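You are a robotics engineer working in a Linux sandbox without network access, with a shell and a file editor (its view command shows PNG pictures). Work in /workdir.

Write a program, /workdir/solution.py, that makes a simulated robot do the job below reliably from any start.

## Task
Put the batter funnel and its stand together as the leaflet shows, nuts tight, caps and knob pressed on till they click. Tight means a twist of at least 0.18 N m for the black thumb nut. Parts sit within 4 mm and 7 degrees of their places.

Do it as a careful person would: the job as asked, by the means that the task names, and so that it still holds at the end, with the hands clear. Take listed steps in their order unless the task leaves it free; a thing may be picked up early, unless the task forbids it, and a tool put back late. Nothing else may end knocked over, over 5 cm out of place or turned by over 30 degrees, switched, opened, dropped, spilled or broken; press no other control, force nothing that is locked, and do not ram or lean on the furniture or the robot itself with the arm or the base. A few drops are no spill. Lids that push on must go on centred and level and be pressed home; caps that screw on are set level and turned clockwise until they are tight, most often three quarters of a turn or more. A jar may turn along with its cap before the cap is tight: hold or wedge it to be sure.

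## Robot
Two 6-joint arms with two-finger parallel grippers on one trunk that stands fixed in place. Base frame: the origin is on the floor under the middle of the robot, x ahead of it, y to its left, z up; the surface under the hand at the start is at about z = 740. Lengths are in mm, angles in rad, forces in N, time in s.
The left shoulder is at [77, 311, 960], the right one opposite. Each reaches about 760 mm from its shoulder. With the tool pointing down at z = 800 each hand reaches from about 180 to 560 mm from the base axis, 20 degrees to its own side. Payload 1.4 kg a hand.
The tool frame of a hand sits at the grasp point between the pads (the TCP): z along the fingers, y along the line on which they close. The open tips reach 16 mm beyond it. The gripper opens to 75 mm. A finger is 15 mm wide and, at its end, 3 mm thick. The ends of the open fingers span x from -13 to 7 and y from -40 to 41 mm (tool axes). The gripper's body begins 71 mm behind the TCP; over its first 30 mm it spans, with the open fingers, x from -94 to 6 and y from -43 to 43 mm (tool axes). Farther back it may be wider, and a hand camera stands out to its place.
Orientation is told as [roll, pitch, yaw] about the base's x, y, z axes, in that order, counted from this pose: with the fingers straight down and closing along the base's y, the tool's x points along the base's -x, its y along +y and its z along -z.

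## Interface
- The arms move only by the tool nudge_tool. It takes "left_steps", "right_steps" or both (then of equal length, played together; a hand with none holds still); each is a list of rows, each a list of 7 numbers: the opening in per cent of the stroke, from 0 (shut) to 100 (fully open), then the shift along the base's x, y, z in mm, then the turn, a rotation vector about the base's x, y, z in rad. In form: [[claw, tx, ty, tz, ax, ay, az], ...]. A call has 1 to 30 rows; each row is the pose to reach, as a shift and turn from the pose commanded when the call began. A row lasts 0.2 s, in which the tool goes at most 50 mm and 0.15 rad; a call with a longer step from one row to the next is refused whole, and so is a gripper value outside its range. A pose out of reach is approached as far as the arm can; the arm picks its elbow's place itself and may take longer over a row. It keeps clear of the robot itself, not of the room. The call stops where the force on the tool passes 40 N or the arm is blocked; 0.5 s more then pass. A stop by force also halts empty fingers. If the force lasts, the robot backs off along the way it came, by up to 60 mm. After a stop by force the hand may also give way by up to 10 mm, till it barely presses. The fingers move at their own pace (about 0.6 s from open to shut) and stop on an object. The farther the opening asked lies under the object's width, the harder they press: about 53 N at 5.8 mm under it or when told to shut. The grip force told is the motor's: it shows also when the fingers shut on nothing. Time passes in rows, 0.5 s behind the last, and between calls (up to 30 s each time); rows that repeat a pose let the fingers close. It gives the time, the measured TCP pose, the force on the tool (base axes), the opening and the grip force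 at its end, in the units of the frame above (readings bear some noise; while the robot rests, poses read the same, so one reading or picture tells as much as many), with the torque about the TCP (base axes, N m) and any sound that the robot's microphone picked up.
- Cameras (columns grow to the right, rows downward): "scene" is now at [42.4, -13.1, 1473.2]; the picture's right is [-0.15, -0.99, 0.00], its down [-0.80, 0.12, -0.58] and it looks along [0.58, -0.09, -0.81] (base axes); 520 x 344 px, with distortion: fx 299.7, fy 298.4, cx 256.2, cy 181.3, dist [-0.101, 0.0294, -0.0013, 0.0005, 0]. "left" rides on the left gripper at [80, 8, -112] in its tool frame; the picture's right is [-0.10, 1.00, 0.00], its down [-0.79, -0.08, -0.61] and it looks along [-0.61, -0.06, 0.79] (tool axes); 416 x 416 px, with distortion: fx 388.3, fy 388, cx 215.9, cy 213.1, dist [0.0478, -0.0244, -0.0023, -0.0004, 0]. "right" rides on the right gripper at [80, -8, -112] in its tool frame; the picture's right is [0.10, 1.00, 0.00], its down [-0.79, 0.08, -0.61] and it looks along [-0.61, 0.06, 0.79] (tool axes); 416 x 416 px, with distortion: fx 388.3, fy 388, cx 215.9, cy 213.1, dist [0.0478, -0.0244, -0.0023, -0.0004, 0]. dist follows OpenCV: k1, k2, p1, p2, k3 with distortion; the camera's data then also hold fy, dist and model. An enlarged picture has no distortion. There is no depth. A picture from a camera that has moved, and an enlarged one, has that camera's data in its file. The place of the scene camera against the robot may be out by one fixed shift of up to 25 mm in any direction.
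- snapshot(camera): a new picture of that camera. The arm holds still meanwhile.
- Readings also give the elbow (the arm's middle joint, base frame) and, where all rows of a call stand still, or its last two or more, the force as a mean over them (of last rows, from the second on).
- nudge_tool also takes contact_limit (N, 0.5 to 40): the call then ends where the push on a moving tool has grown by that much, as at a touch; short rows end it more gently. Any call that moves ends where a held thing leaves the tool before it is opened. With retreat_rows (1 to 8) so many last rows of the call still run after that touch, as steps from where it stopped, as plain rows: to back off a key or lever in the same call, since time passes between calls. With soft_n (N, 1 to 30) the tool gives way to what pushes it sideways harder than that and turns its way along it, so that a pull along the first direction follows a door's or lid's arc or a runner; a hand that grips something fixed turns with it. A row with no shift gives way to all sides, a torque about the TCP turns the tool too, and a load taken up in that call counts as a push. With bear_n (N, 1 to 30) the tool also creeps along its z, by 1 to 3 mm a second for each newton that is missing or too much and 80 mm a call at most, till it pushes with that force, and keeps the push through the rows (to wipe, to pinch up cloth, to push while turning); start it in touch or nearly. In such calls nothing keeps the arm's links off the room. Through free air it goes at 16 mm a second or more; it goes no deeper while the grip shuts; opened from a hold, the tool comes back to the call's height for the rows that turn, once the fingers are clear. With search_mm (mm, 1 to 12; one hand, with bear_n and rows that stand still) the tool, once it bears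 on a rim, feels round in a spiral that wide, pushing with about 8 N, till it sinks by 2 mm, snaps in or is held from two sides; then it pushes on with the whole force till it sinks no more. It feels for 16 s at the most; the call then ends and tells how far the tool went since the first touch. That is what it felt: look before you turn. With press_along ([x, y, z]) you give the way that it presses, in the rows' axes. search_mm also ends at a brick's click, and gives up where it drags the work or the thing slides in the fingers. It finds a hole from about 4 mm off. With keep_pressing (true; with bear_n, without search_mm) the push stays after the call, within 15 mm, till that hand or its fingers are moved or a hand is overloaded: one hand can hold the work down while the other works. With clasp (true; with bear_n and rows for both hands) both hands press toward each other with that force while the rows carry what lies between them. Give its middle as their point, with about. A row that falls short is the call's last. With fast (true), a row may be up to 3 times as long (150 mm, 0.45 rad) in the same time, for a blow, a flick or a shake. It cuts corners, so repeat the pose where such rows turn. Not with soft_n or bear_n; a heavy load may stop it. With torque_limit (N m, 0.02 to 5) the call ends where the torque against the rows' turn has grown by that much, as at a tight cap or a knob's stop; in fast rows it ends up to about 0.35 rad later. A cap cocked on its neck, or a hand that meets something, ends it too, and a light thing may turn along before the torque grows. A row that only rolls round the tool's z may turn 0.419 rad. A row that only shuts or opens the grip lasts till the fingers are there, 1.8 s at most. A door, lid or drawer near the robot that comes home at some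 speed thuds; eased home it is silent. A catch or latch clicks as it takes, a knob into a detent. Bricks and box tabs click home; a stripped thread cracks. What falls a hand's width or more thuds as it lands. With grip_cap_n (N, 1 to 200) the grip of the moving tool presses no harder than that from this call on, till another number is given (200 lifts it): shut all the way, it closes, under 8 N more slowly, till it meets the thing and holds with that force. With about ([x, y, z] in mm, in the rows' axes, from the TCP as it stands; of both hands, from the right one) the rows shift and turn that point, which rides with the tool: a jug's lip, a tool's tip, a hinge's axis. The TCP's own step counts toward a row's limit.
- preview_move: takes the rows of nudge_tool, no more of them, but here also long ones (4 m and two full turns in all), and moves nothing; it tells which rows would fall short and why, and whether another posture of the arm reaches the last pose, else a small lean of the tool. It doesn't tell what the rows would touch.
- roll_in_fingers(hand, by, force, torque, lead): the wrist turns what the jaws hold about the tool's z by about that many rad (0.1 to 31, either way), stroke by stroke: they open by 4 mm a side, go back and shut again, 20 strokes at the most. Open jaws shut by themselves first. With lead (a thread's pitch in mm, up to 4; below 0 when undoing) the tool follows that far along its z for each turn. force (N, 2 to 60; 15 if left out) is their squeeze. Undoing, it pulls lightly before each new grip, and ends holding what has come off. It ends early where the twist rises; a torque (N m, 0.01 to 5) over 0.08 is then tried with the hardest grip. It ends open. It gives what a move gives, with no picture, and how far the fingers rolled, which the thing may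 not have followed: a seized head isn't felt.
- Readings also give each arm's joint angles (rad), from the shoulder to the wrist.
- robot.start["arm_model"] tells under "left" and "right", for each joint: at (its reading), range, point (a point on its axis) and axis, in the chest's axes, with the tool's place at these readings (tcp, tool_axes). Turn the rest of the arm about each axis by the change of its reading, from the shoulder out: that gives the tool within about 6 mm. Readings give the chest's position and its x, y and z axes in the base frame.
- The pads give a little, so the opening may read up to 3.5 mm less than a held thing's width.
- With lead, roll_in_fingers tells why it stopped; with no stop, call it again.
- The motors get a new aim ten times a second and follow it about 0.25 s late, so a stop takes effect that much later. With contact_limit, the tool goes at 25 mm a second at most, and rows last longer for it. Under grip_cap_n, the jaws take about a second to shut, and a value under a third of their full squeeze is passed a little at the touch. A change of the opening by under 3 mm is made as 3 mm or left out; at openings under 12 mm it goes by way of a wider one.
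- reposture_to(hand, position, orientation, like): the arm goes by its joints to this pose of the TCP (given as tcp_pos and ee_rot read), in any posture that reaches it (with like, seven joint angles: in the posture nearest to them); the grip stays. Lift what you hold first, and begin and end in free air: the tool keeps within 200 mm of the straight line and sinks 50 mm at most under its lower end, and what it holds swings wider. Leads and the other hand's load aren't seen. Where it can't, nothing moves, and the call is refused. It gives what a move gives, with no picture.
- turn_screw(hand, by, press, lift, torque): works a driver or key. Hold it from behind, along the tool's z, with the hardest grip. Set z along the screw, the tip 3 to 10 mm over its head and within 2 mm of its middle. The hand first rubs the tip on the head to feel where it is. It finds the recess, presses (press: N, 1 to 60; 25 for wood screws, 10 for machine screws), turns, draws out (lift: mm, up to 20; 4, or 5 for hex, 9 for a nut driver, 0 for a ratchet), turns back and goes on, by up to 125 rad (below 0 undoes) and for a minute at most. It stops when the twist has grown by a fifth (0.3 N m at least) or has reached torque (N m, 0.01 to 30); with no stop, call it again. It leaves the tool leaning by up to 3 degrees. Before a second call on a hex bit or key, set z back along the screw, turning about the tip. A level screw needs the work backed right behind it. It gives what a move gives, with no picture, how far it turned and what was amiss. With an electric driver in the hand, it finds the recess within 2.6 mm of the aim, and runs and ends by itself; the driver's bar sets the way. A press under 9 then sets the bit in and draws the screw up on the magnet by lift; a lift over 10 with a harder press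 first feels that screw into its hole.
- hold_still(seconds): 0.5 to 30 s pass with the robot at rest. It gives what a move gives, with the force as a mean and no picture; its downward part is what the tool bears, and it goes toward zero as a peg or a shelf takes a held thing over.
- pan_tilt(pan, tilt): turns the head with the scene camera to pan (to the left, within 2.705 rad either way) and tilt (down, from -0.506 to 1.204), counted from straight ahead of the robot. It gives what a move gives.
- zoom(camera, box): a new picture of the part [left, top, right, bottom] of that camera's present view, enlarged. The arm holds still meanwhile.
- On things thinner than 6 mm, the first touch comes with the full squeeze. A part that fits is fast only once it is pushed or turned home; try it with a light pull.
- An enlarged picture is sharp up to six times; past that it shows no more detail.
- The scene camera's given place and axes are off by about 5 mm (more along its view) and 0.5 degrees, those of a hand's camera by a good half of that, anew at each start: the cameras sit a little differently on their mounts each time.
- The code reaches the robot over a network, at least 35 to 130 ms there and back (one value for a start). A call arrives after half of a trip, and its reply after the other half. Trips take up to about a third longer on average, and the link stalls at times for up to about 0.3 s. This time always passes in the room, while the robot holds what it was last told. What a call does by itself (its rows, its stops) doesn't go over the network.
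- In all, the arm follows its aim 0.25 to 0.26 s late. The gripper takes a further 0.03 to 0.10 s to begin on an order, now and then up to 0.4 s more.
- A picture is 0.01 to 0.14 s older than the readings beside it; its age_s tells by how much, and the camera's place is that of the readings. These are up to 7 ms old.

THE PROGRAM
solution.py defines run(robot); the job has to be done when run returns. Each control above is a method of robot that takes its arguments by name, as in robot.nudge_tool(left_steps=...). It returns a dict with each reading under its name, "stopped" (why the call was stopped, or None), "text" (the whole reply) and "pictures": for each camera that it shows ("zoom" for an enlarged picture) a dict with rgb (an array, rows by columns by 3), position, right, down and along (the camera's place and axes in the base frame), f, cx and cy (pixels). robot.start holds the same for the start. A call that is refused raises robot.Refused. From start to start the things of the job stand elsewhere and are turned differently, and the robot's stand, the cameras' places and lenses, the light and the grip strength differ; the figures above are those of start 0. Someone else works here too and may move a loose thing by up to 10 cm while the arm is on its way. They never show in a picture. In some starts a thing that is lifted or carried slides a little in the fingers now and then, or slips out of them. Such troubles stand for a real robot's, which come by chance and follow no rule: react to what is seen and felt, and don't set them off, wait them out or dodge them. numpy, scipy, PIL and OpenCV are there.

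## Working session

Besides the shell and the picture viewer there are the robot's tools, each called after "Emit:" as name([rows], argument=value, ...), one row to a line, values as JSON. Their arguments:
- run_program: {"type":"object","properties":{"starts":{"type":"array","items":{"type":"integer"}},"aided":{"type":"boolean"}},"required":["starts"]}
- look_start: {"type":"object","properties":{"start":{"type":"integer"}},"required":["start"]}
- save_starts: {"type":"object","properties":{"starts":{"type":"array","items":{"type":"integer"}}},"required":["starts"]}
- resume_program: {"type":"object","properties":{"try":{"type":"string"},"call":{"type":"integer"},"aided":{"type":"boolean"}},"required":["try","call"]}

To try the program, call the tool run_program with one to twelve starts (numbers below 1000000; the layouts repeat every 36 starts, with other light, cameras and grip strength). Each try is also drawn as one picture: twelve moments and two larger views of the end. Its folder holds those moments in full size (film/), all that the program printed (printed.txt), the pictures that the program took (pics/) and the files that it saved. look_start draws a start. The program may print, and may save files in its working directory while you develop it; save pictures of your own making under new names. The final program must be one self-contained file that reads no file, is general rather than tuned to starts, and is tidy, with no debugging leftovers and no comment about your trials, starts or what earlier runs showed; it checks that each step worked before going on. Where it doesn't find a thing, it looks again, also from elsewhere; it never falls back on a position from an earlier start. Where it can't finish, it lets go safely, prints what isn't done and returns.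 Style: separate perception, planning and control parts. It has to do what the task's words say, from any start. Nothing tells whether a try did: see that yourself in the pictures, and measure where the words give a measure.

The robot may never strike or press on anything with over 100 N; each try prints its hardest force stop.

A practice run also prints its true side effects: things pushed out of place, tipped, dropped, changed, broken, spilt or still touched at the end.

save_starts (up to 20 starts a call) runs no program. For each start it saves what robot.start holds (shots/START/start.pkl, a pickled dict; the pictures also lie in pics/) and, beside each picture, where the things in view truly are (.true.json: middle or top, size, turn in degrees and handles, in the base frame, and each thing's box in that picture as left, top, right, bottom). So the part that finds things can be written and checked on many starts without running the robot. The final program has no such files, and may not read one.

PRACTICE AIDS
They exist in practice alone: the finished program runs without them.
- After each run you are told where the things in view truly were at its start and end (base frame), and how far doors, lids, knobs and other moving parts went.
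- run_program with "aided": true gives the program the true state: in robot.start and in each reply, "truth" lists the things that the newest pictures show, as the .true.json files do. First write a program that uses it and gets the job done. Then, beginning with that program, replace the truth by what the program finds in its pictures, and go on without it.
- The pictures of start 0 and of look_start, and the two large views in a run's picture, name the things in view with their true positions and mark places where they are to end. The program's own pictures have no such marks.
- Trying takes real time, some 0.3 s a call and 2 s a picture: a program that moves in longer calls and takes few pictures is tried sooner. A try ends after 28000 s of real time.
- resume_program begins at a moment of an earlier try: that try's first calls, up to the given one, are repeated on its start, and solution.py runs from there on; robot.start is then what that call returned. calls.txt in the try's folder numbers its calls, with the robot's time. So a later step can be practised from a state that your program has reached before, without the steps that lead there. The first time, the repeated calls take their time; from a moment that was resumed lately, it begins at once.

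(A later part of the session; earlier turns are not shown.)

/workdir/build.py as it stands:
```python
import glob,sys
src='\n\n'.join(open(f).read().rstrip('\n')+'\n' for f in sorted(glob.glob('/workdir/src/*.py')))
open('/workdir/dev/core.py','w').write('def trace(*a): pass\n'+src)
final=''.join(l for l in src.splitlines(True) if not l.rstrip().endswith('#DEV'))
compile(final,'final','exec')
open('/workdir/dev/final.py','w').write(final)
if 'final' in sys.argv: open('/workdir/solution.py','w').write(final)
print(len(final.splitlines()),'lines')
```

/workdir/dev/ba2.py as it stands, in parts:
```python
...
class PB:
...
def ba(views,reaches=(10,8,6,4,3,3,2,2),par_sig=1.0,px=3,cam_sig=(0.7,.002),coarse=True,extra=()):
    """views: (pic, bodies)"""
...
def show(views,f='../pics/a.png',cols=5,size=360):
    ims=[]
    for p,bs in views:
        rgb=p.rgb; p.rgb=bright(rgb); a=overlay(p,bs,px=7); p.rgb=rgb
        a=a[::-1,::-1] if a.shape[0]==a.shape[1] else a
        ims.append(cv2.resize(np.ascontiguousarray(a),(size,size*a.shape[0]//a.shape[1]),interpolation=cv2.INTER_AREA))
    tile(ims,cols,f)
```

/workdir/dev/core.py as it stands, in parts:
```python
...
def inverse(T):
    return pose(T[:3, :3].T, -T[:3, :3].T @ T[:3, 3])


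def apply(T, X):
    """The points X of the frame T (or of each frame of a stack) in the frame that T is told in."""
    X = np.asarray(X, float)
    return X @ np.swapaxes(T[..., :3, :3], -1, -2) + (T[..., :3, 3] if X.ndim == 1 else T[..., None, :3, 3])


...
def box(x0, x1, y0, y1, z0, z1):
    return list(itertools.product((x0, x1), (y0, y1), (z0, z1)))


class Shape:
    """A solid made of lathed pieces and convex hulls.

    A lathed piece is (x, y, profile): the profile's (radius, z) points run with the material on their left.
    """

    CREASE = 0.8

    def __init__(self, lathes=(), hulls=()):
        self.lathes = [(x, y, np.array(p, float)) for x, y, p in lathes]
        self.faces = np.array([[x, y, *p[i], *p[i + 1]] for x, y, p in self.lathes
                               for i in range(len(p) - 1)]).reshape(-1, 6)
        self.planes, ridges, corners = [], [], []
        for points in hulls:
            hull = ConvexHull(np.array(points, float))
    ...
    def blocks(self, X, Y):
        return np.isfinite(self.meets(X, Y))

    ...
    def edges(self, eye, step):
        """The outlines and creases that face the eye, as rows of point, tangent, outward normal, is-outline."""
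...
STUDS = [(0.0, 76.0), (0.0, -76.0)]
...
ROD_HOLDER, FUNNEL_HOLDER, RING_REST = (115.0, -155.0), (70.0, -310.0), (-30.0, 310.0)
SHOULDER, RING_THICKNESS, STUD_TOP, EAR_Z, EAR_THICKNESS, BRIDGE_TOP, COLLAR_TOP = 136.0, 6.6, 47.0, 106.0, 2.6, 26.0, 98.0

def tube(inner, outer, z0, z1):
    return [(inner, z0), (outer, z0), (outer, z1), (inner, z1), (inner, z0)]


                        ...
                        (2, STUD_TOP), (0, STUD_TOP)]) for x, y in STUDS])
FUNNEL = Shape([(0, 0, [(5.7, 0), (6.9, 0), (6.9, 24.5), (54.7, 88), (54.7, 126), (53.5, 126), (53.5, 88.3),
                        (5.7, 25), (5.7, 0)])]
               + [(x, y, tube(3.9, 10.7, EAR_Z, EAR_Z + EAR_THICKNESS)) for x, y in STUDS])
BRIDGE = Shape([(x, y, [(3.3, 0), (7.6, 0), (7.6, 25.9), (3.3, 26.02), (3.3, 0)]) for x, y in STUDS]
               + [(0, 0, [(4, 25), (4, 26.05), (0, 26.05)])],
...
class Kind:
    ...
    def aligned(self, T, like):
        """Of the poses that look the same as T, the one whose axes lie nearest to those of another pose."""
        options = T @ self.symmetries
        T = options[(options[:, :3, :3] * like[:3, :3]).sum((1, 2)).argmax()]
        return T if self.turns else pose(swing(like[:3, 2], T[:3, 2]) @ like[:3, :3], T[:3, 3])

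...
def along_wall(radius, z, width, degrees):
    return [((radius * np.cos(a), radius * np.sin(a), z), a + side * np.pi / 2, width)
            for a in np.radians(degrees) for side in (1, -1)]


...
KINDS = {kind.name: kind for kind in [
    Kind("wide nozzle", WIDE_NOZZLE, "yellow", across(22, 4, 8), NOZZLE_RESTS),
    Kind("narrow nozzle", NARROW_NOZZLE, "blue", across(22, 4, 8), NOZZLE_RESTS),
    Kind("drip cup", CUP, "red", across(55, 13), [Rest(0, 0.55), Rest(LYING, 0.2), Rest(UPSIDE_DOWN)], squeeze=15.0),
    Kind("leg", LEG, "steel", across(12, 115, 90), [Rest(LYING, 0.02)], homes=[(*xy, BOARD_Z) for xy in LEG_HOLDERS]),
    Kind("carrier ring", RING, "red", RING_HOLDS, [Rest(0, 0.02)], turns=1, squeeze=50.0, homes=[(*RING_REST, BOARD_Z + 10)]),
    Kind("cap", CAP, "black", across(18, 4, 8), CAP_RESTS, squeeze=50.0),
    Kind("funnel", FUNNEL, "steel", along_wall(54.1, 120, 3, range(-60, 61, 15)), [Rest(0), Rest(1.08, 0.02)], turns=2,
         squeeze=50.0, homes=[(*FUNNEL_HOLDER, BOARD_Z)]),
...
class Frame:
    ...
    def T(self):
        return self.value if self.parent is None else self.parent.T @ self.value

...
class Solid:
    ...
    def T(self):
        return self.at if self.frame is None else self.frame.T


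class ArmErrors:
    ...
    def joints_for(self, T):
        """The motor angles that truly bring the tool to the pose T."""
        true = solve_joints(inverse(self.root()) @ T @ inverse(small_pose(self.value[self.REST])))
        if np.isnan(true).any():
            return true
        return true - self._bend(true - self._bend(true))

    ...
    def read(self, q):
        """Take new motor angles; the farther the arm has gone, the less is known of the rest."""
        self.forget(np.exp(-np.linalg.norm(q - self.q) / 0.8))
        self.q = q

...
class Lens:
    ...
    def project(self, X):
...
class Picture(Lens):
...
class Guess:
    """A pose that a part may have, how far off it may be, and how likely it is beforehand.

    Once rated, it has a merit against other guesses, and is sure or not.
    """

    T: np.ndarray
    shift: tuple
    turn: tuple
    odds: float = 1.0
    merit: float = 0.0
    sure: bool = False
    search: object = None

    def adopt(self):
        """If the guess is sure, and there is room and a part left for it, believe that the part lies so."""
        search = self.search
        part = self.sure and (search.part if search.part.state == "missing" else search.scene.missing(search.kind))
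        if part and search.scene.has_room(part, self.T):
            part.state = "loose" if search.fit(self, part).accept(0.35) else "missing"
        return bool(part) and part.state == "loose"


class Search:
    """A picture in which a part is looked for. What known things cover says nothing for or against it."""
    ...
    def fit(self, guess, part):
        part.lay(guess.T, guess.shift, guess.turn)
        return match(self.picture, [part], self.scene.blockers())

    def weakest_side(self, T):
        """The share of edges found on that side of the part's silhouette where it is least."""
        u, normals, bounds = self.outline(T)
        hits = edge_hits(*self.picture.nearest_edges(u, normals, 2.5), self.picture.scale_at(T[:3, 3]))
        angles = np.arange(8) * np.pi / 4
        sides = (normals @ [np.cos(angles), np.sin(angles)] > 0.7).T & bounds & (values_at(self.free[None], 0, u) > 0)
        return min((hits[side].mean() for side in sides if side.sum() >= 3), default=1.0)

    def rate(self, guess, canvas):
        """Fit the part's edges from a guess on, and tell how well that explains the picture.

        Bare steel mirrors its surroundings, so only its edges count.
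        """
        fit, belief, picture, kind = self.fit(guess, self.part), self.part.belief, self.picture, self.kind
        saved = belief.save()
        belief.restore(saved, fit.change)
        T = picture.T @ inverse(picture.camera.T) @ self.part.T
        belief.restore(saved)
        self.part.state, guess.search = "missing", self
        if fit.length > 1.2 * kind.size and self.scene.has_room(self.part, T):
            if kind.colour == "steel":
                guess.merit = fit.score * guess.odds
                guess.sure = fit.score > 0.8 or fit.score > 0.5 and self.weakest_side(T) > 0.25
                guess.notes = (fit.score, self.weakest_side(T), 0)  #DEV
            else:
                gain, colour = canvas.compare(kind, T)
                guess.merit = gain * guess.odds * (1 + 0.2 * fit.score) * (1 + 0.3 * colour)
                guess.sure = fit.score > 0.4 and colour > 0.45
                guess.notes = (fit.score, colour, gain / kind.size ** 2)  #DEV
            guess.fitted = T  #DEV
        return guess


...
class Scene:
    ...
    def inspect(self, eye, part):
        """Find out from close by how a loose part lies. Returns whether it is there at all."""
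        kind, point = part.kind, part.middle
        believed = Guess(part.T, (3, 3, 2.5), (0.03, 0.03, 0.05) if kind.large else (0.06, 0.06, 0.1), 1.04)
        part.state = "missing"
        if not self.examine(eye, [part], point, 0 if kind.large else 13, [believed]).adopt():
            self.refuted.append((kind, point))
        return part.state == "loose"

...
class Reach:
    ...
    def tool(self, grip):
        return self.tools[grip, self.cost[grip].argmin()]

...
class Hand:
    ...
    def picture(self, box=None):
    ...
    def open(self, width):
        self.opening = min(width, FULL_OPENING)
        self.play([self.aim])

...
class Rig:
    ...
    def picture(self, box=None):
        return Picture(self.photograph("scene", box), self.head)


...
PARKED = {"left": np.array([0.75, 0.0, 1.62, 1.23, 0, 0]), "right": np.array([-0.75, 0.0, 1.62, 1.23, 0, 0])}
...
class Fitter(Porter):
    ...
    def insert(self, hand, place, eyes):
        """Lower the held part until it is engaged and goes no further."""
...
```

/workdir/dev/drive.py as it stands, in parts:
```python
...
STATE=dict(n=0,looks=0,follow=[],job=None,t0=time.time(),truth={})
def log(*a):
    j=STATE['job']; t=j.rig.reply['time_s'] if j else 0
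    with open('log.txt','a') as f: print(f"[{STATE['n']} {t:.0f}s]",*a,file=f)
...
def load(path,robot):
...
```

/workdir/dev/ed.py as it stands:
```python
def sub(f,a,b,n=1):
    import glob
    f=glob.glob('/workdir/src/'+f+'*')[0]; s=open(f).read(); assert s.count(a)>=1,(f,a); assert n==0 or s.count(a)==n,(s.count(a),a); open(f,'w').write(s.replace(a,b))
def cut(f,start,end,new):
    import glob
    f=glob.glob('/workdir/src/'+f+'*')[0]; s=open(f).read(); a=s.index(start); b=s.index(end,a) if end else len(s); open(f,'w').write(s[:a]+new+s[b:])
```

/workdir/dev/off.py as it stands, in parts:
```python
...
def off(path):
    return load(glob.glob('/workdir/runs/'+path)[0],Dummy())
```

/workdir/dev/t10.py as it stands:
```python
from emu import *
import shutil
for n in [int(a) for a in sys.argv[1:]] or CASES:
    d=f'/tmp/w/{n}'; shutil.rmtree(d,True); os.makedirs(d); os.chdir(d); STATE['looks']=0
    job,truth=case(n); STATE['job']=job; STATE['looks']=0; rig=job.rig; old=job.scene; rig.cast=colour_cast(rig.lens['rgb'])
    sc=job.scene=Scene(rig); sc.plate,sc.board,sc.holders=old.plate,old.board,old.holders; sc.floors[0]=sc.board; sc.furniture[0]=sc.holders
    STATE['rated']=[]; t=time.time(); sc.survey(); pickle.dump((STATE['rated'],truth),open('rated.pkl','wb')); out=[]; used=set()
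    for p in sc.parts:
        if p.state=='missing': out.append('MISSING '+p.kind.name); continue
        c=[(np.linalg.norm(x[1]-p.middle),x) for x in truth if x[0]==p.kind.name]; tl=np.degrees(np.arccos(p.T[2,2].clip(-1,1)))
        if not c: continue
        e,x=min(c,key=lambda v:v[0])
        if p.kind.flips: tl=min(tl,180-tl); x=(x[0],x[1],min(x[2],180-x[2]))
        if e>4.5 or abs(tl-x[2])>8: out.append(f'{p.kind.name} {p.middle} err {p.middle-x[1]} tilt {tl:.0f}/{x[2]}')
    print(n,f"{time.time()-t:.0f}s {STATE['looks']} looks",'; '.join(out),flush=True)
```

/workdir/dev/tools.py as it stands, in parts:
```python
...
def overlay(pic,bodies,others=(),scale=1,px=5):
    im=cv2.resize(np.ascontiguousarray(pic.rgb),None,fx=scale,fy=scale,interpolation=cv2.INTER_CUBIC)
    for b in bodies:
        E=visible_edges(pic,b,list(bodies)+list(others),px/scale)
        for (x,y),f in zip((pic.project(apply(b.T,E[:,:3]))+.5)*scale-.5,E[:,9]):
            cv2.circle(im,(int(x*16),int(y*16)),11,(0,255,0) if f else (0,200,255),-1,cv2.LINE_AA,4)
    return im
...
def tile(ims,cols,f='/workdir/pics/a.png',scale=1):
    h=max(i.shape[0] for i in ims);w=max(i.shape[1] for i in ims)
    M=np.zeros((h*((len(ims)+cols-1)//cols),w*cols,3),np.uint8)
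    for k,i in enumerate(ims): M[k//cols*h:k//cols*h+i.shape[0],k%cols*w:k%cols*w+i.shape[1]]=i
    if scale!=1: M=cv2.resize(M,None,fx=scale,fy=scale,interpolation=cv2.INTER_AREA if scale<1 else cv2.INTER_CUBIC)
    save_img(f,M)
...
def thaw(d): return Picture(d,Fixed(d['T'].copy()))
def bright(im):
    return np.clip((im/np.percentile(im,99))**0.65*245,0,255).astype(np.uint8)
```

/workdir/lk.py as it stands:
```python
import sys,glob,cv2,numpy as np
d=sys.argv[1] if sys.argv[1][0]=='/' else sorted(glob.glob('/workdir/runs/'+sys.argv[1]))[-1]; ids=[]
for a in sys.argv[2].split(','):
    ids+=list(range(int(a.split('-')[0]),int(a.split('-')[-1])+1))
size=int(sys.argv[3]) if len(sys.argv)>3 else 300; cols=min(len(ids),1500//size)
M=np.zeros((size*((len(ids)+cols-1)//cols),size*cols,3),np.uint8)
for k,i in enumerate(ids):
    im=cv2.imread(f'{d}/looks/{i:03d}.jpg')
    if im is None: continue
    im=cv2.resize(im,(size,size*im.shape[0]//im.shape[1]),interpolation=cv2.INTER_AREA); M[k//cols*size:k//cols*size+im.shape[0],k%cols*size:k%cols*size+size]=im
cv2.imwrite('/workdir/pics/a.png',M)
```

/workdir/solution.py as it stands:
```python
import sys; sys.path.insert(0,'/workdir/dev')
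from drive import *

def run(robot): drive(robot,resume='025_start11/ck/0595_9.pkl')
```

View /workdir/pics/a.png

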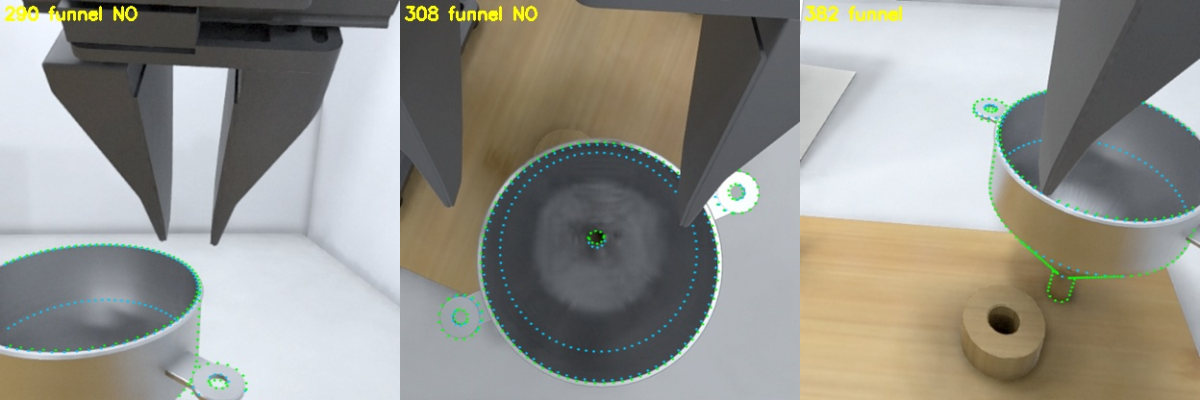

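```bash
cd /workdir && cat dev/ba2.py | head -80; ls runs/026_start11/looks/*.pkl | sed 's/.*\///' | tr '\n' ' ' | cut -c1-700; echo; grep -E "ident [0-9]+ [lr] funnel" runs/026_start11/log.txt | cut -c1-130 | head -24
cat > dev/t20.py <<'E'
from tools import *
ims=[]
for k in (290,308,382):
    d,gs,_=pickle.load(open(f'/workdir/runs/026_start11/looks/{k:03d}.pkl','rb'))
    ims.append(cv2.resize(bright(thaw(d).rgb)[::-1,::-1],(500,500),interpolation=cv2.INTER_CUBIC))
tile(ims,3)
E
cd dev && python3 t20.py
```

```text
from tools import *
class PB:
    def __init__(s,fn,par,T,sig=(2,0.0),free=None):
        s.fn=fn; s.par=par; s.T=T; s.sig=np.sqrt(np.diag(spread(*sig))); s.free=list(par) if free is None else free; s.shape=fn(par)
def ba(views,reaches=(10,8,6,4,3,3,2,2),par_sig=1.0,px=3,cam_sig=(0.7,.002),coarse=True,extra=()):
    """views: (pic, bodies)"""
    bodies=[]
    for v in views:
        for b in v[1]:
            if b not in bodies: bodies.append(b)
    N=6*len(views); idx={}
    for b in bodies:
        idx[id(b)]=N;N+=6
        for k in b.free:
            if (id(b.par),k) not in idx: idx[id(b.par),k]=N;N+=1
    cs=np.sqrt(np.diag(spread(*cam_sig))); total=np.zeros(N)
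    piv=[p.T@pose(p=[0,0,140]) for p,_ in views]
    if coarse:
        for i,(pic,bs) in enumerate(views):
            parts=[]
            for b in bs:
                E=visible_edges(pic,b,bs,5)
                if len(E)<3: continue
                u,n,m=edge_geometry(pic,b.T,E); parts.append((u,n,-m@adjoint(inverse(b.T)@piv[i])*cs*1.6))
            x=search_offset(pic,*[np.vstack([p[k] for p in parts]) for k in range(3)])*1.6
            pic.T=piv[i]@small_pose(x*cs)@inverse(piv[i])@pic.T; total[6*i:6*i+6]+=x
    for reach in reaches:
        rows=[]; alt={id(b):[b.fn({**b.par,k:b.par[k]+1e-3}) for k in b.free] for b in bodies}
        for i,(pic,bs) in enumerate(views):
            for b in bs:
                E=visible_edges(pic,b,list(bs)+list(extra),px)
                if len(E)<3: continue
                u,n,m=edge_geometry(pic,b.T,E); G=np.einsum('ni,nij->nj',n,m)
                r=reach*(1 if pic.f[0]>1000 else .6); r=max(1.5,round(r*2)/2)
                off,w=pic.nearest_edges(u,n,r)
                cols=[*range(6*i,6*i+6),*range(idx[id(b)],idx[id(b)]+6)]; J=[-G@adjoint(inverse(b.T)@piv[i])*cs,G*b.sig]
                e=apply(inverse(b.T),pic.T[:3,3]); step=px*np.linalg.norm(e-b.shape.middle)/pic.f[0]
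                from scipy.spatial import cKDTree
                for k,sh in zip(b.free,alt[id(b)]):
                    E2=sh.edges(e,step); dd,j=cKDTree(np.c_[E2[:,:3],E2[:,6:9]]).query(np.c_[E[:,:3],E[:,6:9]])
                    d=(E2[j,:3]-E[:,:3])/1e-3; d[np.abs(d).max(1)>60]=0
                    cols.append(idx[id(b.par),k]); J.append((d*G[:,:3]).sum(1)[:,None]*par_sig)
                rows.append((np.array(cols),np.hstack(J),off,w*.3,r/4))
        x=np.zeros(N)
        for _ in range(5):
            H=np.eye(N);r=-total.copy()
            for c,J,off,w,s in rows:
                ww=w/(1+((off-J@x[c])/s)**2); H[np.ix_(c,c)]+=J.T@(J*ww[:,None]); r[c]+=J.T@(ww*off)
            x=np.linalg.solve(H,r)
        total+=x
        for i,(pic,bs) in enumerate(views): pic.T=piv[i]@small_pose(x[6*i:6*i+6]*cs)@inverse(piv[i])@pic.T
        done=set()
        for b in bodies:
            b.T=b.T@small_pose(b.sig*x[idx[id(b)]:idx[id(b)]+6])
            for k in b.free:
                if (id(b.par),k) not in done: b.par[k]+=par_sig*x[idx[id(b.par),k]]; done.add((id(b.par),k))
        for b in bodies: b.shape=b.fn(b.par)
    seen=set()
    for b in bodies:
        if id(b.par) not in seen: print('  ',{k:round(float(v),2) for k,v in b.par.items()},b.T[:3,3])
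        seen.add(id(b.par))
def lathe(text):
    def fn(p): return Shape([(0,0,eval(text,dict(p,fillet=fillet)))])
    return fn
def fillet(r,z,rad,top=True):
    a=np.linspace(0,np.pi/2,5)
    return [(r-rad+rad*np.cos(t),z-rad+rad*np.sin(t)) for t in a] if top else [(r-rad+rad*np.sin(t),z+rad-rad*np.cos(t)) for t in a]
def show(views,f='../pics/a.png',cols=5,size=360):
    ims=[]
    for p,bs in views:
        rgb=p.rgb; p.rgb=bright(rgb); a=overlay(p,bs,px=7); p.rgb=rgb
        a=a[::-1,::-1] if a.shape[0]==a.shape[1] else a
        ims.append(cv2.resize(np.ascontiguousarray(a),(size,size*a.shape[0]//a.shape[1]),interpolation=cv2.INTER_AREA))
    tile(ims,cols,f)
256.pkl 262.pkl 268.pkl 277.pkl 290.pkl 308.pkl 309.pkl 310.pkl 311.pkl 312.pkl 313.pkl 314.pkl 315.pkl 333.pkl 334.pkl 335.pkl 336.pkl 337.pkl 338.pkl 339.pkl 340.pkl 341.pkl 342.pkl 343.pkl 344.pkl 345.pkl 346.pkl 347.pkl 348.pkl 349.pkl 350.pkl 351.pkl 352.pkl 353.pkl 354.pkl 355.pkl 356.pkl 357.pkl 358.pkl 359.pkl 360.pkl 361.pkl 362.pkl 363.pkl 364.pkl 365.pkl 366.pkl 367.pkl 368.pkl 369.pkl 370.pkl 371.pkl 372.pkl 373.pkl 374.pkl 375.pkl 376.pkl 377.pkl 378.pkl 379.pkl 380.pkl 381.pkl 382.pkl 383.pkl 401.pkl 402.pkl 403.pkl 404.pkl 405.pkl 406.pkl 407.pkl 408.pkl 409.pkl 410.pkl 411.pkl 412.pkl 413.pkl 414.pkl 415.pkl 416.pkl 417.pkl 418.pkl 419.pkl 420.pkl 421.pkl 422.pkl 423.pkl 424.

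[685 621s] ident 290 r funnel no [ 108.2 -355.5  815.8] [nel 1 e0.56 c0.20 g0.00 m0.5848]
[724 684s] ident 308 r funnel no [ 110.1 -352.5  816.3] [nel 1 e0.44 c0.67 g0.00 m0.4373] [nel 57 e0.31 c0.13 g0.00 m0.2995]
[725 684s] ident 309 r funnel no [ 110.2 -352.5  816.1] [nel 1 e0.44 c0.62 g0.00 m0.4359] [nel 56 e0.30 c0.08 g0.00 m0.2874]
[726 684s] ident 310 r funnel no [ 107.2 -351.2  816.7] [nel 3 e0.36 c0.25 g0.00 m0.3567] [nel 61 e0.27 c0.21 g0.00 m0.2628]
[730 702s] ident 311 l funnel no [-204.4    5.2  779.2] [nel 61 e0.44 c0.14 g0.00 m0.419] [nel 1 e0.35 c0.00 g0.00 m0.3492]
[731 702s] ident 312 l funnel no [-144.    18.8  788.5] [nel 64 e0.40 c0.10 g0.00 m0.3822] [nel 57 e0.35 c0.00 g0.00 m0.3325]
[732 702s] ident 313 l funnel no [-105.5   52.9  806.6] [nel 61 e0.50 c0.11 g0.00 m0.4761] [nel 2 e0.41 c0.14 g0.00 m0.406]
[733 702s] ident 314 l funnel OK [-107.7  -54.9  799.6] [nel 61 e0.71 c0.30 g0.00 m0.6782] [nel 67 e0.52 c0.23 g0.00 m0.4969]
[735 717s] ident 315 r funnel no [-112.5  -56.9  800.9] [nel 66 e0.27 c0.06 g0.00 m0.2803]
[774 780s] ident 333 r funnel no [ 110.  -352.3  816.3] [nel 1 e0.44 c0.67 g0.00 m0.4371] [nel 58 e0.32 c0.00 g0.00 m0.3058]
[775 780s] ident 334 r funnel no [ 109.9 -352.5  816.1] [nel 1 e0.44 c0.62 g0.00 m0.4384] [nel 57 e0.30 c0.05 g0.00 m0.2883]
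[776 780s] ident 335 r funnel no [ 107.2 -351.7  816.8] [nel 3 e0.33 c0.12 g0.00 m0.3293] [nel 63 e0.28 c0.13 g0.00 m0.2664]
[777 780s] ident 336 r funnel no [  71.6 -391.3  789.7] [nel 57 e0.30 c0.21 g0.00 m0.2921] [nel 1 e0.17 c0.00 g0.00 m0.1712]
[781 800s] ident 337 l funnel no [-204.    64.4  778. ] [nel 61 e0.39 c0.00 g0.00 m0.3763] [nel 1 e0.31 c0.11 g0.00 m0.3098]
[782 800s] ident 338 l funnel no [-137.    80.   790.6] [nel 61 e0.43 c0.23 g0.00 m0.4156] [nel 1 e0.37 c0.14 g0.00 m0.3685]
[783 800s] ident 339 l funnel no [-153.4   -1.4  815. ] [nel 1 e0.32 c0.14 g0.00 m0.3247] [nel 62 e0.31 c0.11 g0.00 m0.2959]
[784 800s] ident 340 l funnel no [-111.   105.5  792.5] [nel 62 e0.42 c0.20 g0.00 m0.4036] [nel 0 e0.39 c0.20 g0.00 m0.3889]
[787 814s] ident 341 l funnel no [-204.8 -102.5  803. ] [nel 0 e0.38 c0.00 g0.00 m0.3756] [nel 65 e0.39 c0.10 g0.00 m0.3735]
[788 814s] ident 342 l funnel no [-210.1 -206.3  777.1] [nel 63 e0.41 c0.15 g0.00 m0.3908] [nel 1 e0.38 c0.18 g0.00 m0.385]
[789 814s] ident 343 l funnel no [-243.8 -246.8  780.4] [nel 62 e0.32 c0.11 g0.00 m0.3083] [nel 1 e0.29 c1.00 g0.00 m0.2916]
[790 814s] ident 344 l funnel no [-142.1 -128.9  788.1] [nel 61 e0.42 c0.00 g0.00 m0.4065] [nel 1 e0.33 c0.00 g0.00 m0.3346]
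[793 826s] ident 345 l funnel no [-96.1 -27.3 804.3] [nel 59 e0.45 c0.00 g0.00 m0.4301] [nel 1 e0.39 c0.25 g0.00 m0.3929]
[794 826s] ident 346 l funnel no [-129.  -103.9  787.5] [nel 64 e0.47 c0.17 g0.00 m0.4544] [nel 1 e0.37 c0.26 g0.00 m0.3722]
[795 826s] ident 347 l funnel no [-188.9  -90.6  775.5] [nel 66 e0.37 c0.14 g0.00 m0.3538] [nel 64 e0.37 c0.24 g0.00 m0.3516]
```

View /workdir/pics/a.png

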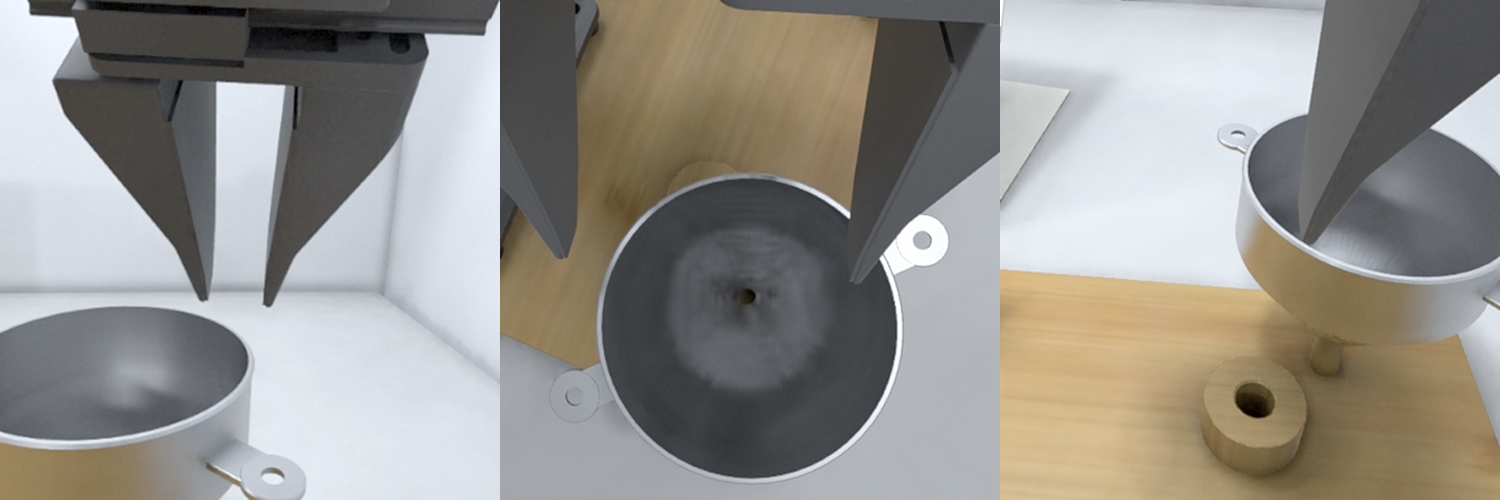

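```bash
cd /workdir/dev && cat > t21.py <<'E'
from refit import *
import core
core.Shape.CREASE=.75
def fun(p):
    g=dict(p); globals().update(g)
    a=np.radians(np.arange(-60,241,30)); 
    bead=[(p['Rb']+p['b']*np.cos(t),p['Hb']+p['b']*np.sin(t)) for t in a]
    prof=[(5.7,0),(p['rs'],0),(p['rs'],p['zs']),(p['R'],p['zc']),(p['R'],p['Hb']-1.5),*bead,(p['R']-1.2,p['Hb']-1.5),(p['R']-1.2,p['zc']+.3),(5.7,25),(5.7,0)]
    return Shape([(0,0,prof)]+[(x,y,tube(p['ri'],p['ro'],EAR_Z,EAR_Z+p['t'])) for x,y in STUDS],
       [box(-p['w'],p['w'],s*54.6,s*68,EAR_Z+.1,EAR_Z+p['t']-.1) for s in (1,-1)])
par=dict(Rb=54.6,b=1.3,Hb=125.,R=54.7,zc=88.,rs=6.9,zs=24.5,ri=3.6,ro=10.7,t=2.6,w=6.)
V=[]
def pk(run,k):
    d,gs,_=pickle.load(open(f'/workdir/runs/{run}/looks/{k:03d}.pkl','rb')); return thaw(d),gs
import re
ids=[int(m[1]) for m in re.finditer(r'ident (\d+) [lr] funnel \w+ \[ *1[01]\d\.\d* +-35\d\.\d* +81',open('/workdir/runs/026_start11/log.txt').read())]
print(ids)
seen=[]
for k in ids:
    pic,gs=pk('026_start11',k)
    if all(np.linalg.norm(pic.T[:3,3]-e)>15 for e in seen) and gs[0][2]>.4:
        seen.append(pic.T[:3,3]); print(k,pic.T[:3,3],gs[0][1][:3,3],pic.f)
        V.append((pic,[PB(fun,par,gs[0][1].copy(),(2.5,.03))]))
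ba2.ba(V,reaches=(8,6,5,4,3,3,2,2,2,2,2),cam_sig=(.1,.0005),coarse=False)
show(V,cols=3,size=500)
E
python3 t21.py; grep -n "geo.pkl" *.py | head
```

```text
[290, 308, 309, 310, 333, 334, 335, 382, 383, 401, 402, 404, 447, 448, 466, 467, 495, 496, 497, 524, 525, 527, 570, 571, 589, 590]
290 [ -69.3 -373.7  963.4] [ 108.1 -356.4  752.8] [388.3 388. ]
308 [  99.3 -322.3 1087.5] [ 109.6 -353.4  753.3] [462.2 462.2]
382 [-115.7 -266.3 1051.1] [ 108.8 -352.   753.3] [547.7 547.7]
   {'Rb': 54.94, 'b': 0.82, 'Hb': 125.01, 'R': 55.94, 'zc': 89.13, 'rs': 7.51, 'zs': 24.28, 'ri': 3.65, 'ro': 9.98, 't': 2.14, 'w': 7.34} [ 109.4 -355.9  753.6]
exp1.py:74:    pickle.dump(out,open('geo.pkl','wb'))
f1.py:2:G=pickle.load(open('/workdir/runs/007_start0/geo.pkl','rb'))
f2.py:2:G=pickle.load(open('/workdir/runs/007_start0/geo.pkl','rb'))
f3.py:3:    G=pickle.load(open(f'/workdir/runs/{f}/geo.pkl','rb'))
f3.py:7:    G=pickle.load(open(f'/workdir/runs/{f}/geo.pkl','rb'))
f5.py:2:G=pickle.load(open('/workdir/runs/007_start0/geo.pkl','rb'))
g1.py:2:G=pickle.load(open('../runs/007_start0/geo.pkl','rb'))
v1.py:3:G=pickle.load(open('../runs/007_start0/geo.pkl','rb'))
```

View /workdir/pics/a.png

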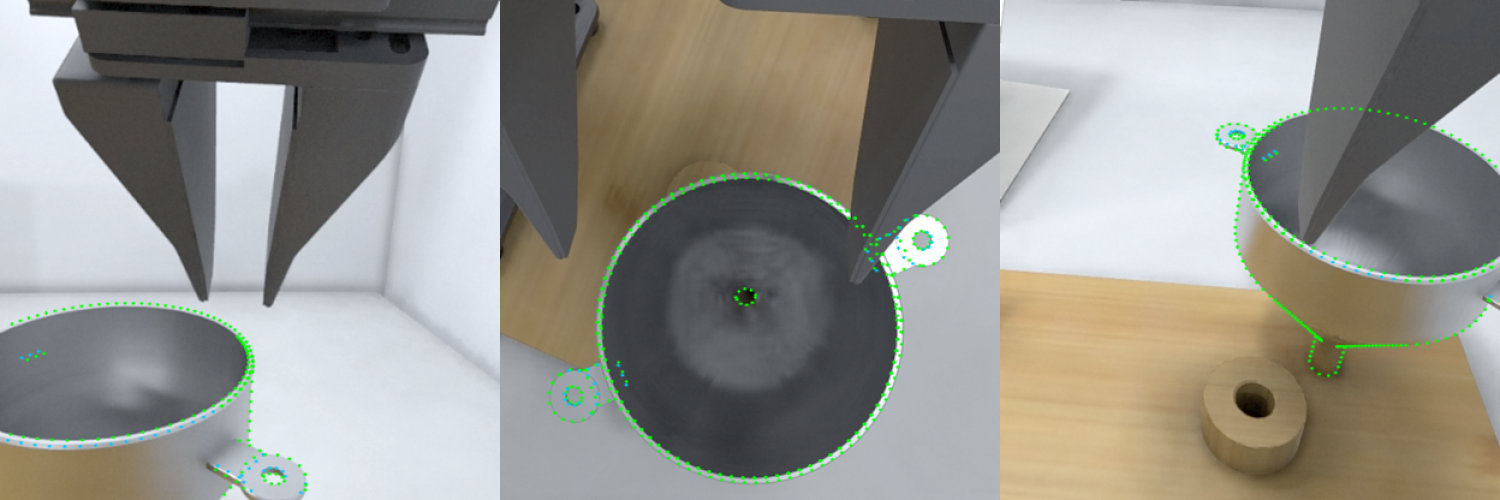

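```bash
cd /workdir/dev && cat f3.py | head -30; python3 -c "
from tools import *
G=pickle.load(open('../runs/007_start0/geo.pkl','rb'))
print(type(G), list(G)[:40] if isinstance(G,dict) else len(G))
"; ls ../runs/007*/geo.pkl; cat tools.py | head -50
```

```text
from tools import *
for f in('007_start1','006_start2'):
    G=pickle.load(open(f'/workdir/runs/{f}/geo.pkl','rb'))
    print([(g[0],g[2]['tilt'] if g[2] else None) for g in G])
ims=[]
for f in('007_start1','006_start2'):
    G=pickle.load(open(f'/workdir/runs/{f}/geo.pkl','rb'))
    ims+=[bright(g[3]['rgb']) for g in G]
tile(ims,6,scale=.6)
<class 'list'> 67
../runs/007_start0/geo.pkl
../runs/007_start1/geo.pkl
from core import *
import pickle, time, os
np.set_printoptions(precision=1,suppress=True,linewidth=200)
def overlay(pic,bodies,others=(),scale=1,px=5):
    im=cv2.resize(np.ascontiguousarray(pic.rgb),None,fx=scale,fy=scale,interpolation=cv2.INTER_CUBIC)
    for b in bodies:
        E=visible_edges(pic,b,list(bodies)+list(others),px/scale)
        for (x,y),f in zip((pic.project(apply(b.T,E[:,:3]))+.5)*scale-.5,E[:,9]):
            cv2.circle(im,(int(x*16),int(y*16)),11,(0,255,0) if f else (0,200,255),-1,cv2.LINE_AA,4)
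    return im
def save_img(f,im): cv2.imwrite(f,np.ascontiguousarray(im[:,:,::-1]))
def tile(ims,cols,f='/workdir/pics/a.png',scale=1):
    h=max(i.shape[0] for i in ims);w=max(i.shape[1] for i in ims)
    M=np.zeros((h*((len(ims)+cols-1)//cols),w*cols,3),np.uint8)
    for k,i in enumerate(ims): M[k//cols*h:k//cols*h+i.shape[0],k%cols*w:k%cols*w+i.shape[1]]=i
    if scale!=1: M=cv2.resize(M,None,fx=scale,fy=scale,interpolation=cv2.INTER_AREA if scale<1 else cv2.INTER_CUBIC)
    save_img(f,M)
class Fixed:
    def __init__(s,T,shape=None): s.T=T; s.shape=shape
def freeze(pic):
    return dict(rgb=pic.rgb,f=pic.f[0],fy=pic.f[1],cx=pic.centre[0],cy=pic.centre[1],dist=pic.dist,T=pic.camera.T)
def thaw(d): return Picture(d,Fixed(d['T'].copy()))
def bright(im):
    return np.clip((im/np.percentile(im,99))**0.65*245,0,255).astype(np.uint8)
```

```bash
cd /workdir/dev && cat f5.py | head -30; python3 -c "
from tools import *
for r in ('007_start0','007_start1'):
  G=pickle.load(open(f'../runs/{r}/geo.pkl','rb'))
  print([(i,g[0],g[1]) for i,g in enumerate(G) if 'fun' in str(g[0])])
print(G[0][2],list(G[0][3]))
"
```

```text
from tools import *
G=pickle.load(open('/workdir/runs/007_start0/geo.pkl','rb'))
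ims=[]
for k in (57,66,64,60):
    n,T,w,d=G[k]; p=thaw(d); b=Fixed(T,hand_shape(w)); p.rgb=bright(p.rgb)
    ims.append(overlay(p,[b],scale=2 if k in(57,66) else 2,px=5))
tile(ims,2,scale=.8)
[(28, 'steel batter funnel', array([  68., -349.,  815.])), (29, 'steel batter funnel', array([  68., -349.,  815.]))]
[]
{'name': 'leg cap', 'centre': [231.0, 122.0, 749.0], 'size': [18.0, 18.0, 14.0], 'yaw': 108.0, 'tilt': 90, 'foot_top_z': [736.0, 761.0]} ['rgb', 'f', 'fy', 'cx', 'cy', 'dist', 'T']
```

```bash
cd /workdir/dev && cat > t21.py <<'E'
from refit import *
import core
core.Shape.CREASE=.75
def fun(p):
    a=np.radians(np.arange(-45,226,30)); R=p['R']; Rb=R+p['dR']
    bead=[(Rb+p['b']*np.cos(t),p['Hb']+p['b']*np.sin(t)) for t in a]
    prof=[(5.7,0),(p['rs'],0),(p['rs'],p['zs']),(R,p['zc']),(R,p['Hb']-1.5),*bead,(R-.6,p['Hb']-1.5),(R-.6,p['zc']+.3),(5.7,25),(5.7,0)]
    return Shape([(0,0,prof)]+[(x,y,tube(p['ri'],p['ro'],EAR_Z,EAR_Z+p['t'])) for x,y in STUDS],
       [box(-p['w'],p['w'],s*(R-.3),s*69,EAR_Z+.1,EAR_Z+p['t']-.1) for s in (1,-1)])
par=dict(dR=-.2,b=1.3,Hb=125.,R=54.9,zc=88.,rs=6.9,zs=24.5,ri=3.6,ro=10.2,t=2.2,w=7.)
def pk(run,k):
    d,gs,_=pickle.load(open(f'/workdir/runs/{run}/looks/{k:03d}.pkl','rb')); return thaw(d),gs
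V=[];b=None
for k in (308,290,382):
    pic,gs=pk('026_start11',k)
    if b is None: b=PB(fun,par,gs[0][1].copy(),(1.,.01))
    T=KINDS['funnel'].aligned(gs[0][1],b.T)
    pic.T=b.T@inverse(T)@pic.T
    V.append((pic,[b]))
ba2.ba(V,reaches=(6,5,4,3,3,2,2,2,2,2),cam_sig=(3,.01),coarse=False,par_sig=.5)
ims=[]
for p,bs in V:
    rgb=p.rgb; p.rgb=bright(rgb); a=overlay(p,bs,scale=2,px=12); p.rgb=rgb
    ims.append(np.ascontiguousarray(a[::-1,::-1]))
tile([ims[0][260:830,60:780],ims[1][480:832,0:560],ims[2][160:700,360:832]],3,scale=.75)
E
python3 t21.py
```

```text
   {'dR': -0.13, 'b': 0.83, 'Hb': 124.84, 'R': 55.08, 'zc': 88.16, 'rs': 6.93, 'zs': 24.52, 'ri': 3.68, 'ro': 9.98, 't': 2.31, 'w': 7.53} [ 109.7 -353.3  753.4]
```

View /workdir/pics/a.png

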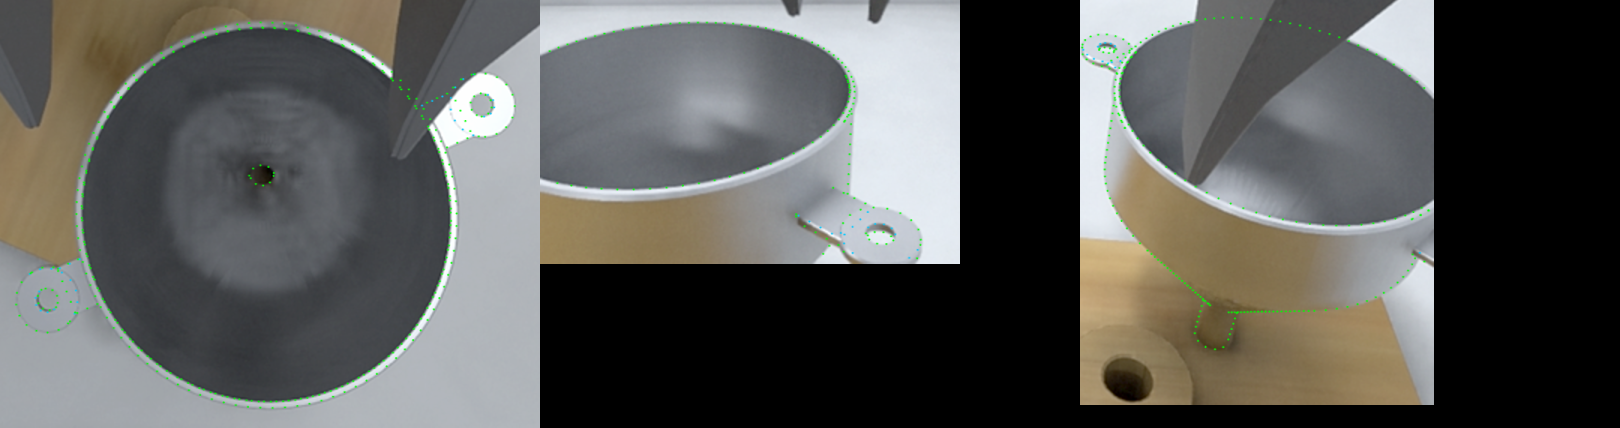

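```bash
cd /workdir/dev && python3 -c "
from tools import *
G=pickle.load(open(f'../runs/007_start0/geo.pkl','rb')); print(G[28][2])
d,gs,_=pickle.load(open(f'/workdir/runs/026_start11/looks/308.pkl','rb')); pic=thaw(d); T=gs[0][1]
np.set_printoptions(precision=0)
r=np.arange(50,60,.25)
for a in np.radians([0,45,135,180,225,315]):
    u=pic.project(apply(T,np.c_[r*np.cos(a),r*np.sin(a),125+0*r]))
    print(cv2.remap(pic.rgb.astype(np.float32).mean(2),u[None].astype(np.float32),None,cv2.INTER_CUBIC)[0].astype(int).tolist())
"
```

```text
{'name': 'steel batter funnel', 'centre': [503.0, -379.0, 815.0], 'size': [173.0, 110.0, 126.0], 'yaw': 81.0, 'tilt': 0, 'foot_top_z': [752.0, 878.0]}
[29, 30, 30, 30, 30, 30, 30, 30, 29, 30, 30, 31, 30, 29, 27, 24, 26, 34, 55, 81, 103, 107, 104, 106, 102, 89, 74, 63, 56, 51, 49, 49, 50, 50, 50, 51, 51, 52, 52, 52]
[29, 29, 30, 31, 31, 30, 30, 30, 30, 31, 32, 32, 33, 33, 34, 33, 32, 30, 48, 77, 106, 117, 122, 120, 113, 104, 89, 79, 70, 68, 67, 67, 68, 68, 69, 69, 69, 69, 70, 70]
[34, 34, 33, 33, 33, 33, 32, 32, 32, 33, 33, 33, 33, 32, 32, 31, 27, 24, 40, 79, 126, 159, 157, 152, 152, 144, 130, 122, 126, 132, 134, 133, 133, 133, 134, 134, 134, 134, 135, 134]
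[37, 37, 36, 36, 36, 37, 37, 37, 37, 37, 38, 37, 37, 36, 36, 37, 36, 27, 44, 84, 151, 197, 212, 204, 209, 203, 164, 127, 130, 145, 151, 152, 151, 150, 150, 150, 150, 150, 151, 151]
[34, 34, 33, 33, 33, 34, 34, 33, 33, 33, 33, 33, 34, 33, 33, 31, 21, 32, 66, 140, 204, 245, 247, 248, 244, 237, 195, 140, 126, 148, 156, 152, 152, 151, 151, 152, 152, 152, 151, 151]
[30, 30, 31, 31, 31, 32, 31, 30, 29, 28, 29, 30, 30, 29, 27, 26, 25, 50, 96, 151, 181, 192, 192, 188, 179, 148, 117, 91, 85, 81, 81, 82, 82, 82, 82, 82, 83, 83, 82, 83]
```

```bash
cd /workdir && cat > /tmp/e.py <<'E'
import sys; sys.path.insert(0,'/workdir/dev')
from ed import *
sub('a_','CREASE = 0.8','CREASE = 0.75')
cut('b_','FUNNEL = Shape(','BRIDGE = Shape(','''BEAD = [(55 + 0.95 * np.cos(a), 125 + 0.95 * np.sin(a)) for a in np.radians(np.arange(-50, 231, 35))]
FUNNEL = Shape([(0, 0, [(5.7, 0), (6.9, 0), (6.9, 24.5), (55, 88), (55, 123.5), *BEAD, (54.5, 123.5), (54.5, 88.3),
                        (5.7, 25), (5.7, 0)])]
               + [(x, y, tube(3.7, 10, EAR_Z, EAR_Z + EAR_THICKNESS)) for x, y in STUDS],
               [box(-7.5, 7.5, side * 54.7, side * 69.5, EAR_Z + 0.1, EAR_Z + EAR_THICKNESS + 0.1) for side in (1, -1)])
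''')
sub('b_','106.0, 2.6, 26.0','106.0, 2.3, 26.0')
sub('b_','along_wall(54.1, 120, 3,','along_wall(54.7, 120, 3,')
E
cat dev/ed.py; python3 /tmp/e.py; python3 build.py; grep -E "ident [0-9]+ [lr] funnel OK" runs/026_start11/log.txt | cut -c1-130 | head; cat dev/off.py;  python3 lk.py 026_start11 314,313,346 400
```

```text
def sub(f,a,b,n=1):
    import glob
    f=glob.glob('/workdir/src/'+f+'*')[0]; s=open(f).read(); assert s.count(a)>=1,(f,a); assert n==0 or s.count(a)==n,(s.count(a),a); open(f,'w').write(s.replace(a,b))
def cut(f,start,end,new):
    import glob
    f=glob.glob('/workdir/src/'+f+'*')[0]; s=open(f).read(); a=s.index(start); b=s.index(end,a) if end else len(s); open(f,'w').write(s[:a]+new+s[b:])
2653 lines
[733 702s] ident 314 l funnel OK [-107.7  -54.9  799.6] [nel 61 e0.71 c0.30 g0.00 m0.6782] [nel 67 e0.52 c0.23 g0.00 m0.4969]
[853 958s] ident 382 r funnel OK [ 109.1 -351.7  816.3] [nel 0 e0.61 c0.56 g0.00 m0.6063] [nel 65 e0.33 c0.17 g0.00 m0.312]
[969 1200s] ident 447 r funnel OK [ 108.8 -351.4  816.2] [nel 0 e0.66 c0.50 g0.00 m0.6607] [nel 62 e0.35 c0.08 g0.00 m0.3324]
[1025 1301s] ident 476 r funnel OK [ -91.5 -180.1  788.6] [nel 61 e0.53 c0.33 g0.00 m0.5089] [nel 66 e0.47 c0.19 g0.00 m0.4558]
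[1080 1411s] ident 505 l funnel OK [-144.1 -129.8  792.8] [nel 63 e0.50 c0.30 g0.00 m0.4826] [nel 72 e0.38 c0.12 g0.00 m0.3615]
[1197 1666s] ident 570 r funnel OK [ 108.6 -351.3  816. ] [nel 0 e0.64 c0.57 g0.00 m0.6437] [nel 59 e0.32 c0.12 g0.00 m0.309]
[1252 1770s] ident 598 l funnel OK [-100.6  -23.6  803.9] [nel 65 e0.59 c0.36 g0.00 m0.565] [nel 58 e0.36 c0.00 g0.00 m0.343]
from drive import *
import drive as D
class Dummy:
    Refused=Exception
def off(path):
    return load(glob.glob('/workdir/runs/'+path)[0],Dummy())
```

View /workdir/pics/a.png

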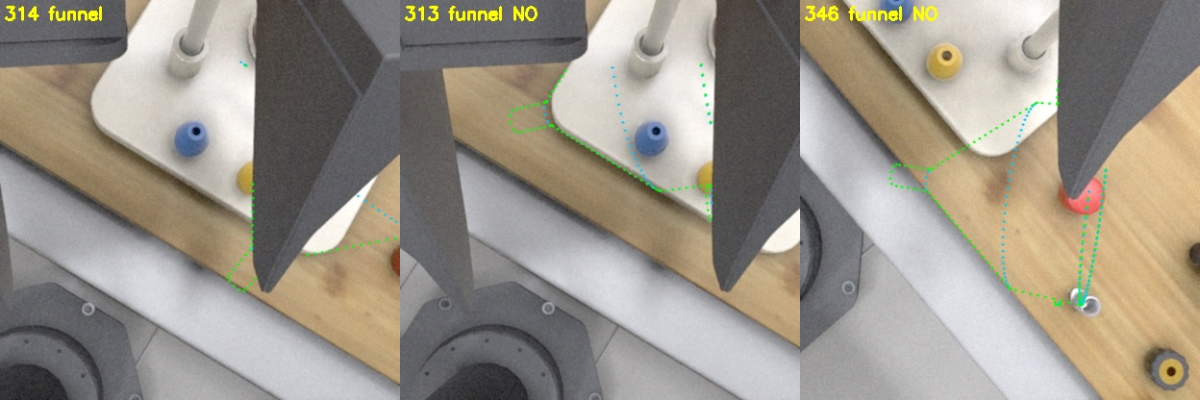

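```bash
cd /workdir && cat > /tmp/e.py <<'E'
import sys; sys.path.insert(0,'/workdir/dev')
from ed import *
sub('f_','''    """A pose that a part may have, how far off it may be, and how likely it is beforehand.
''','''    """A pose that a part may have, how far off it may be, and how likely it is beforehand (over 1: seen there before).
''')
sub('f_','''    def rate(self, guess, canvas):''','''    def share_in_view(self, T, fit):
        shape, eye = self.kind.shape, apply(inverse(T), self.eye)
        rows = shape.edges(eye, 2.0)
        return fit.length / (2.0 * (~shape.blocks(rows[:, :3] + 0.25 * rows[:, 6:9], eye)).sum())

    def rate(self, guess, canvas):''')
sub('f_','''                guess.sure = fit.score > 0.8 or fit.score > 0.5 and self.weakest_side(T) > 0.25
                guess.notes = (fit.score, self.weakest_side(T), 0)  #DEV
''','''                guess.sure = fit.score > 0.45 if guess.odds > 1 else self.share_in_view(T, fit) > 0.55 and (
                    fit.score > 0.8 or fit.score > 0.55 and self.weakest_side(T) > 0.25)
                guess.notes = (fit.score, self.weakest_side(T), self.share_in_view(T, fit))  #DEV
''')
sub('f_','guess.merit = gain * guess.odds * (1 + 0.2 * fit.score)','guess.merit = gain * guess.odds * (1 + (0.2 if picture.camera is self.scene.rig.head else 0.6) * fit.score)')
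sub('g_','''.adopt():
            self.refuted.append((kind, point))''','''.adopt() and not kind.large:
            self.refuted.append((kind, point))''')
E
python3 /tmp/e.py; python3 build.py; cat > dev/t22.py <<'E'
from off import *
job=off('026_start11/ck/0679_10.pkl'); sc=job.scene; D.STATE['job']=job; core.trace=lambda *a:None
part=[p for p in sc.parts if p.kind.name=='funnel'][0]
import re
L={int(m[1]):m[2] for m in re.finditer(r'ident (\d+) ([lr]) funnel',open('/workdir/runs/026_start11/log.txt').read())}
for k in (290,308,382,447,570,314,313,346,476,505,598):
    d,gs,_=pickle.load(open(f'/workdir/runs/026_start11/looks/{k:03d}.pkl','rb'))
    h=job.rig.hands[L[k]=='r']
    for g in job.rig.hands: g.tool.q=PARKED[g.side]
    h.tool.q=h.tool.joints_for(d['T']@inverse(h.camera.value))
    job.rig.reply[h.side+'_grip_width']=17 if k==290 else 75
    pic=Picture(d,h.camera); part.state='missing'
    S=Search(sc,h,pic,part); g=S.rate(Guess(gs[0][1],(3,3,2.5),(.03,.03,.05)),None)
    print(k,round(gs[0][2],2),np.round(getattr(g,'notes',0),2).tolist(),g.sure)
E
cd dev; python3 t22.py; cat all10.sh
```

```text
2659 lines
290 0.58 [0.78, 0.45, 0.44] False
308 0.44 [0.97, 0.88, 0.9] True
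382 0.61 [0.78, 0.17, 0.65] False
447 0.66 [0.82, 0.4, 0.66] True
570 0.64 [0.81, 0.2, 0.65] True
314 0.68 0 False
313 0.48 [0.51, 0.0, 0.26] False
346 0.45 [0.47, 0.16, 0.64] False
476 0.51 0 False
505 0.48 [0.49, 0.22, 0.41] False
598 0.57 [0.63, 0.39, 0.37] False
cd /workdir; python3 build.py; cd dev; export OMP_NUM_THREADS=1; (python3 t10.py 0 1 2 3 4 5 > /tmp/a.txt 2>&1 &  python3 t10.py 6 8 13 14 15 16 > /tmp/b.txt 2>&1; wait); cut -c1-420 /tmp/a.txt /tmp/b.txt
```

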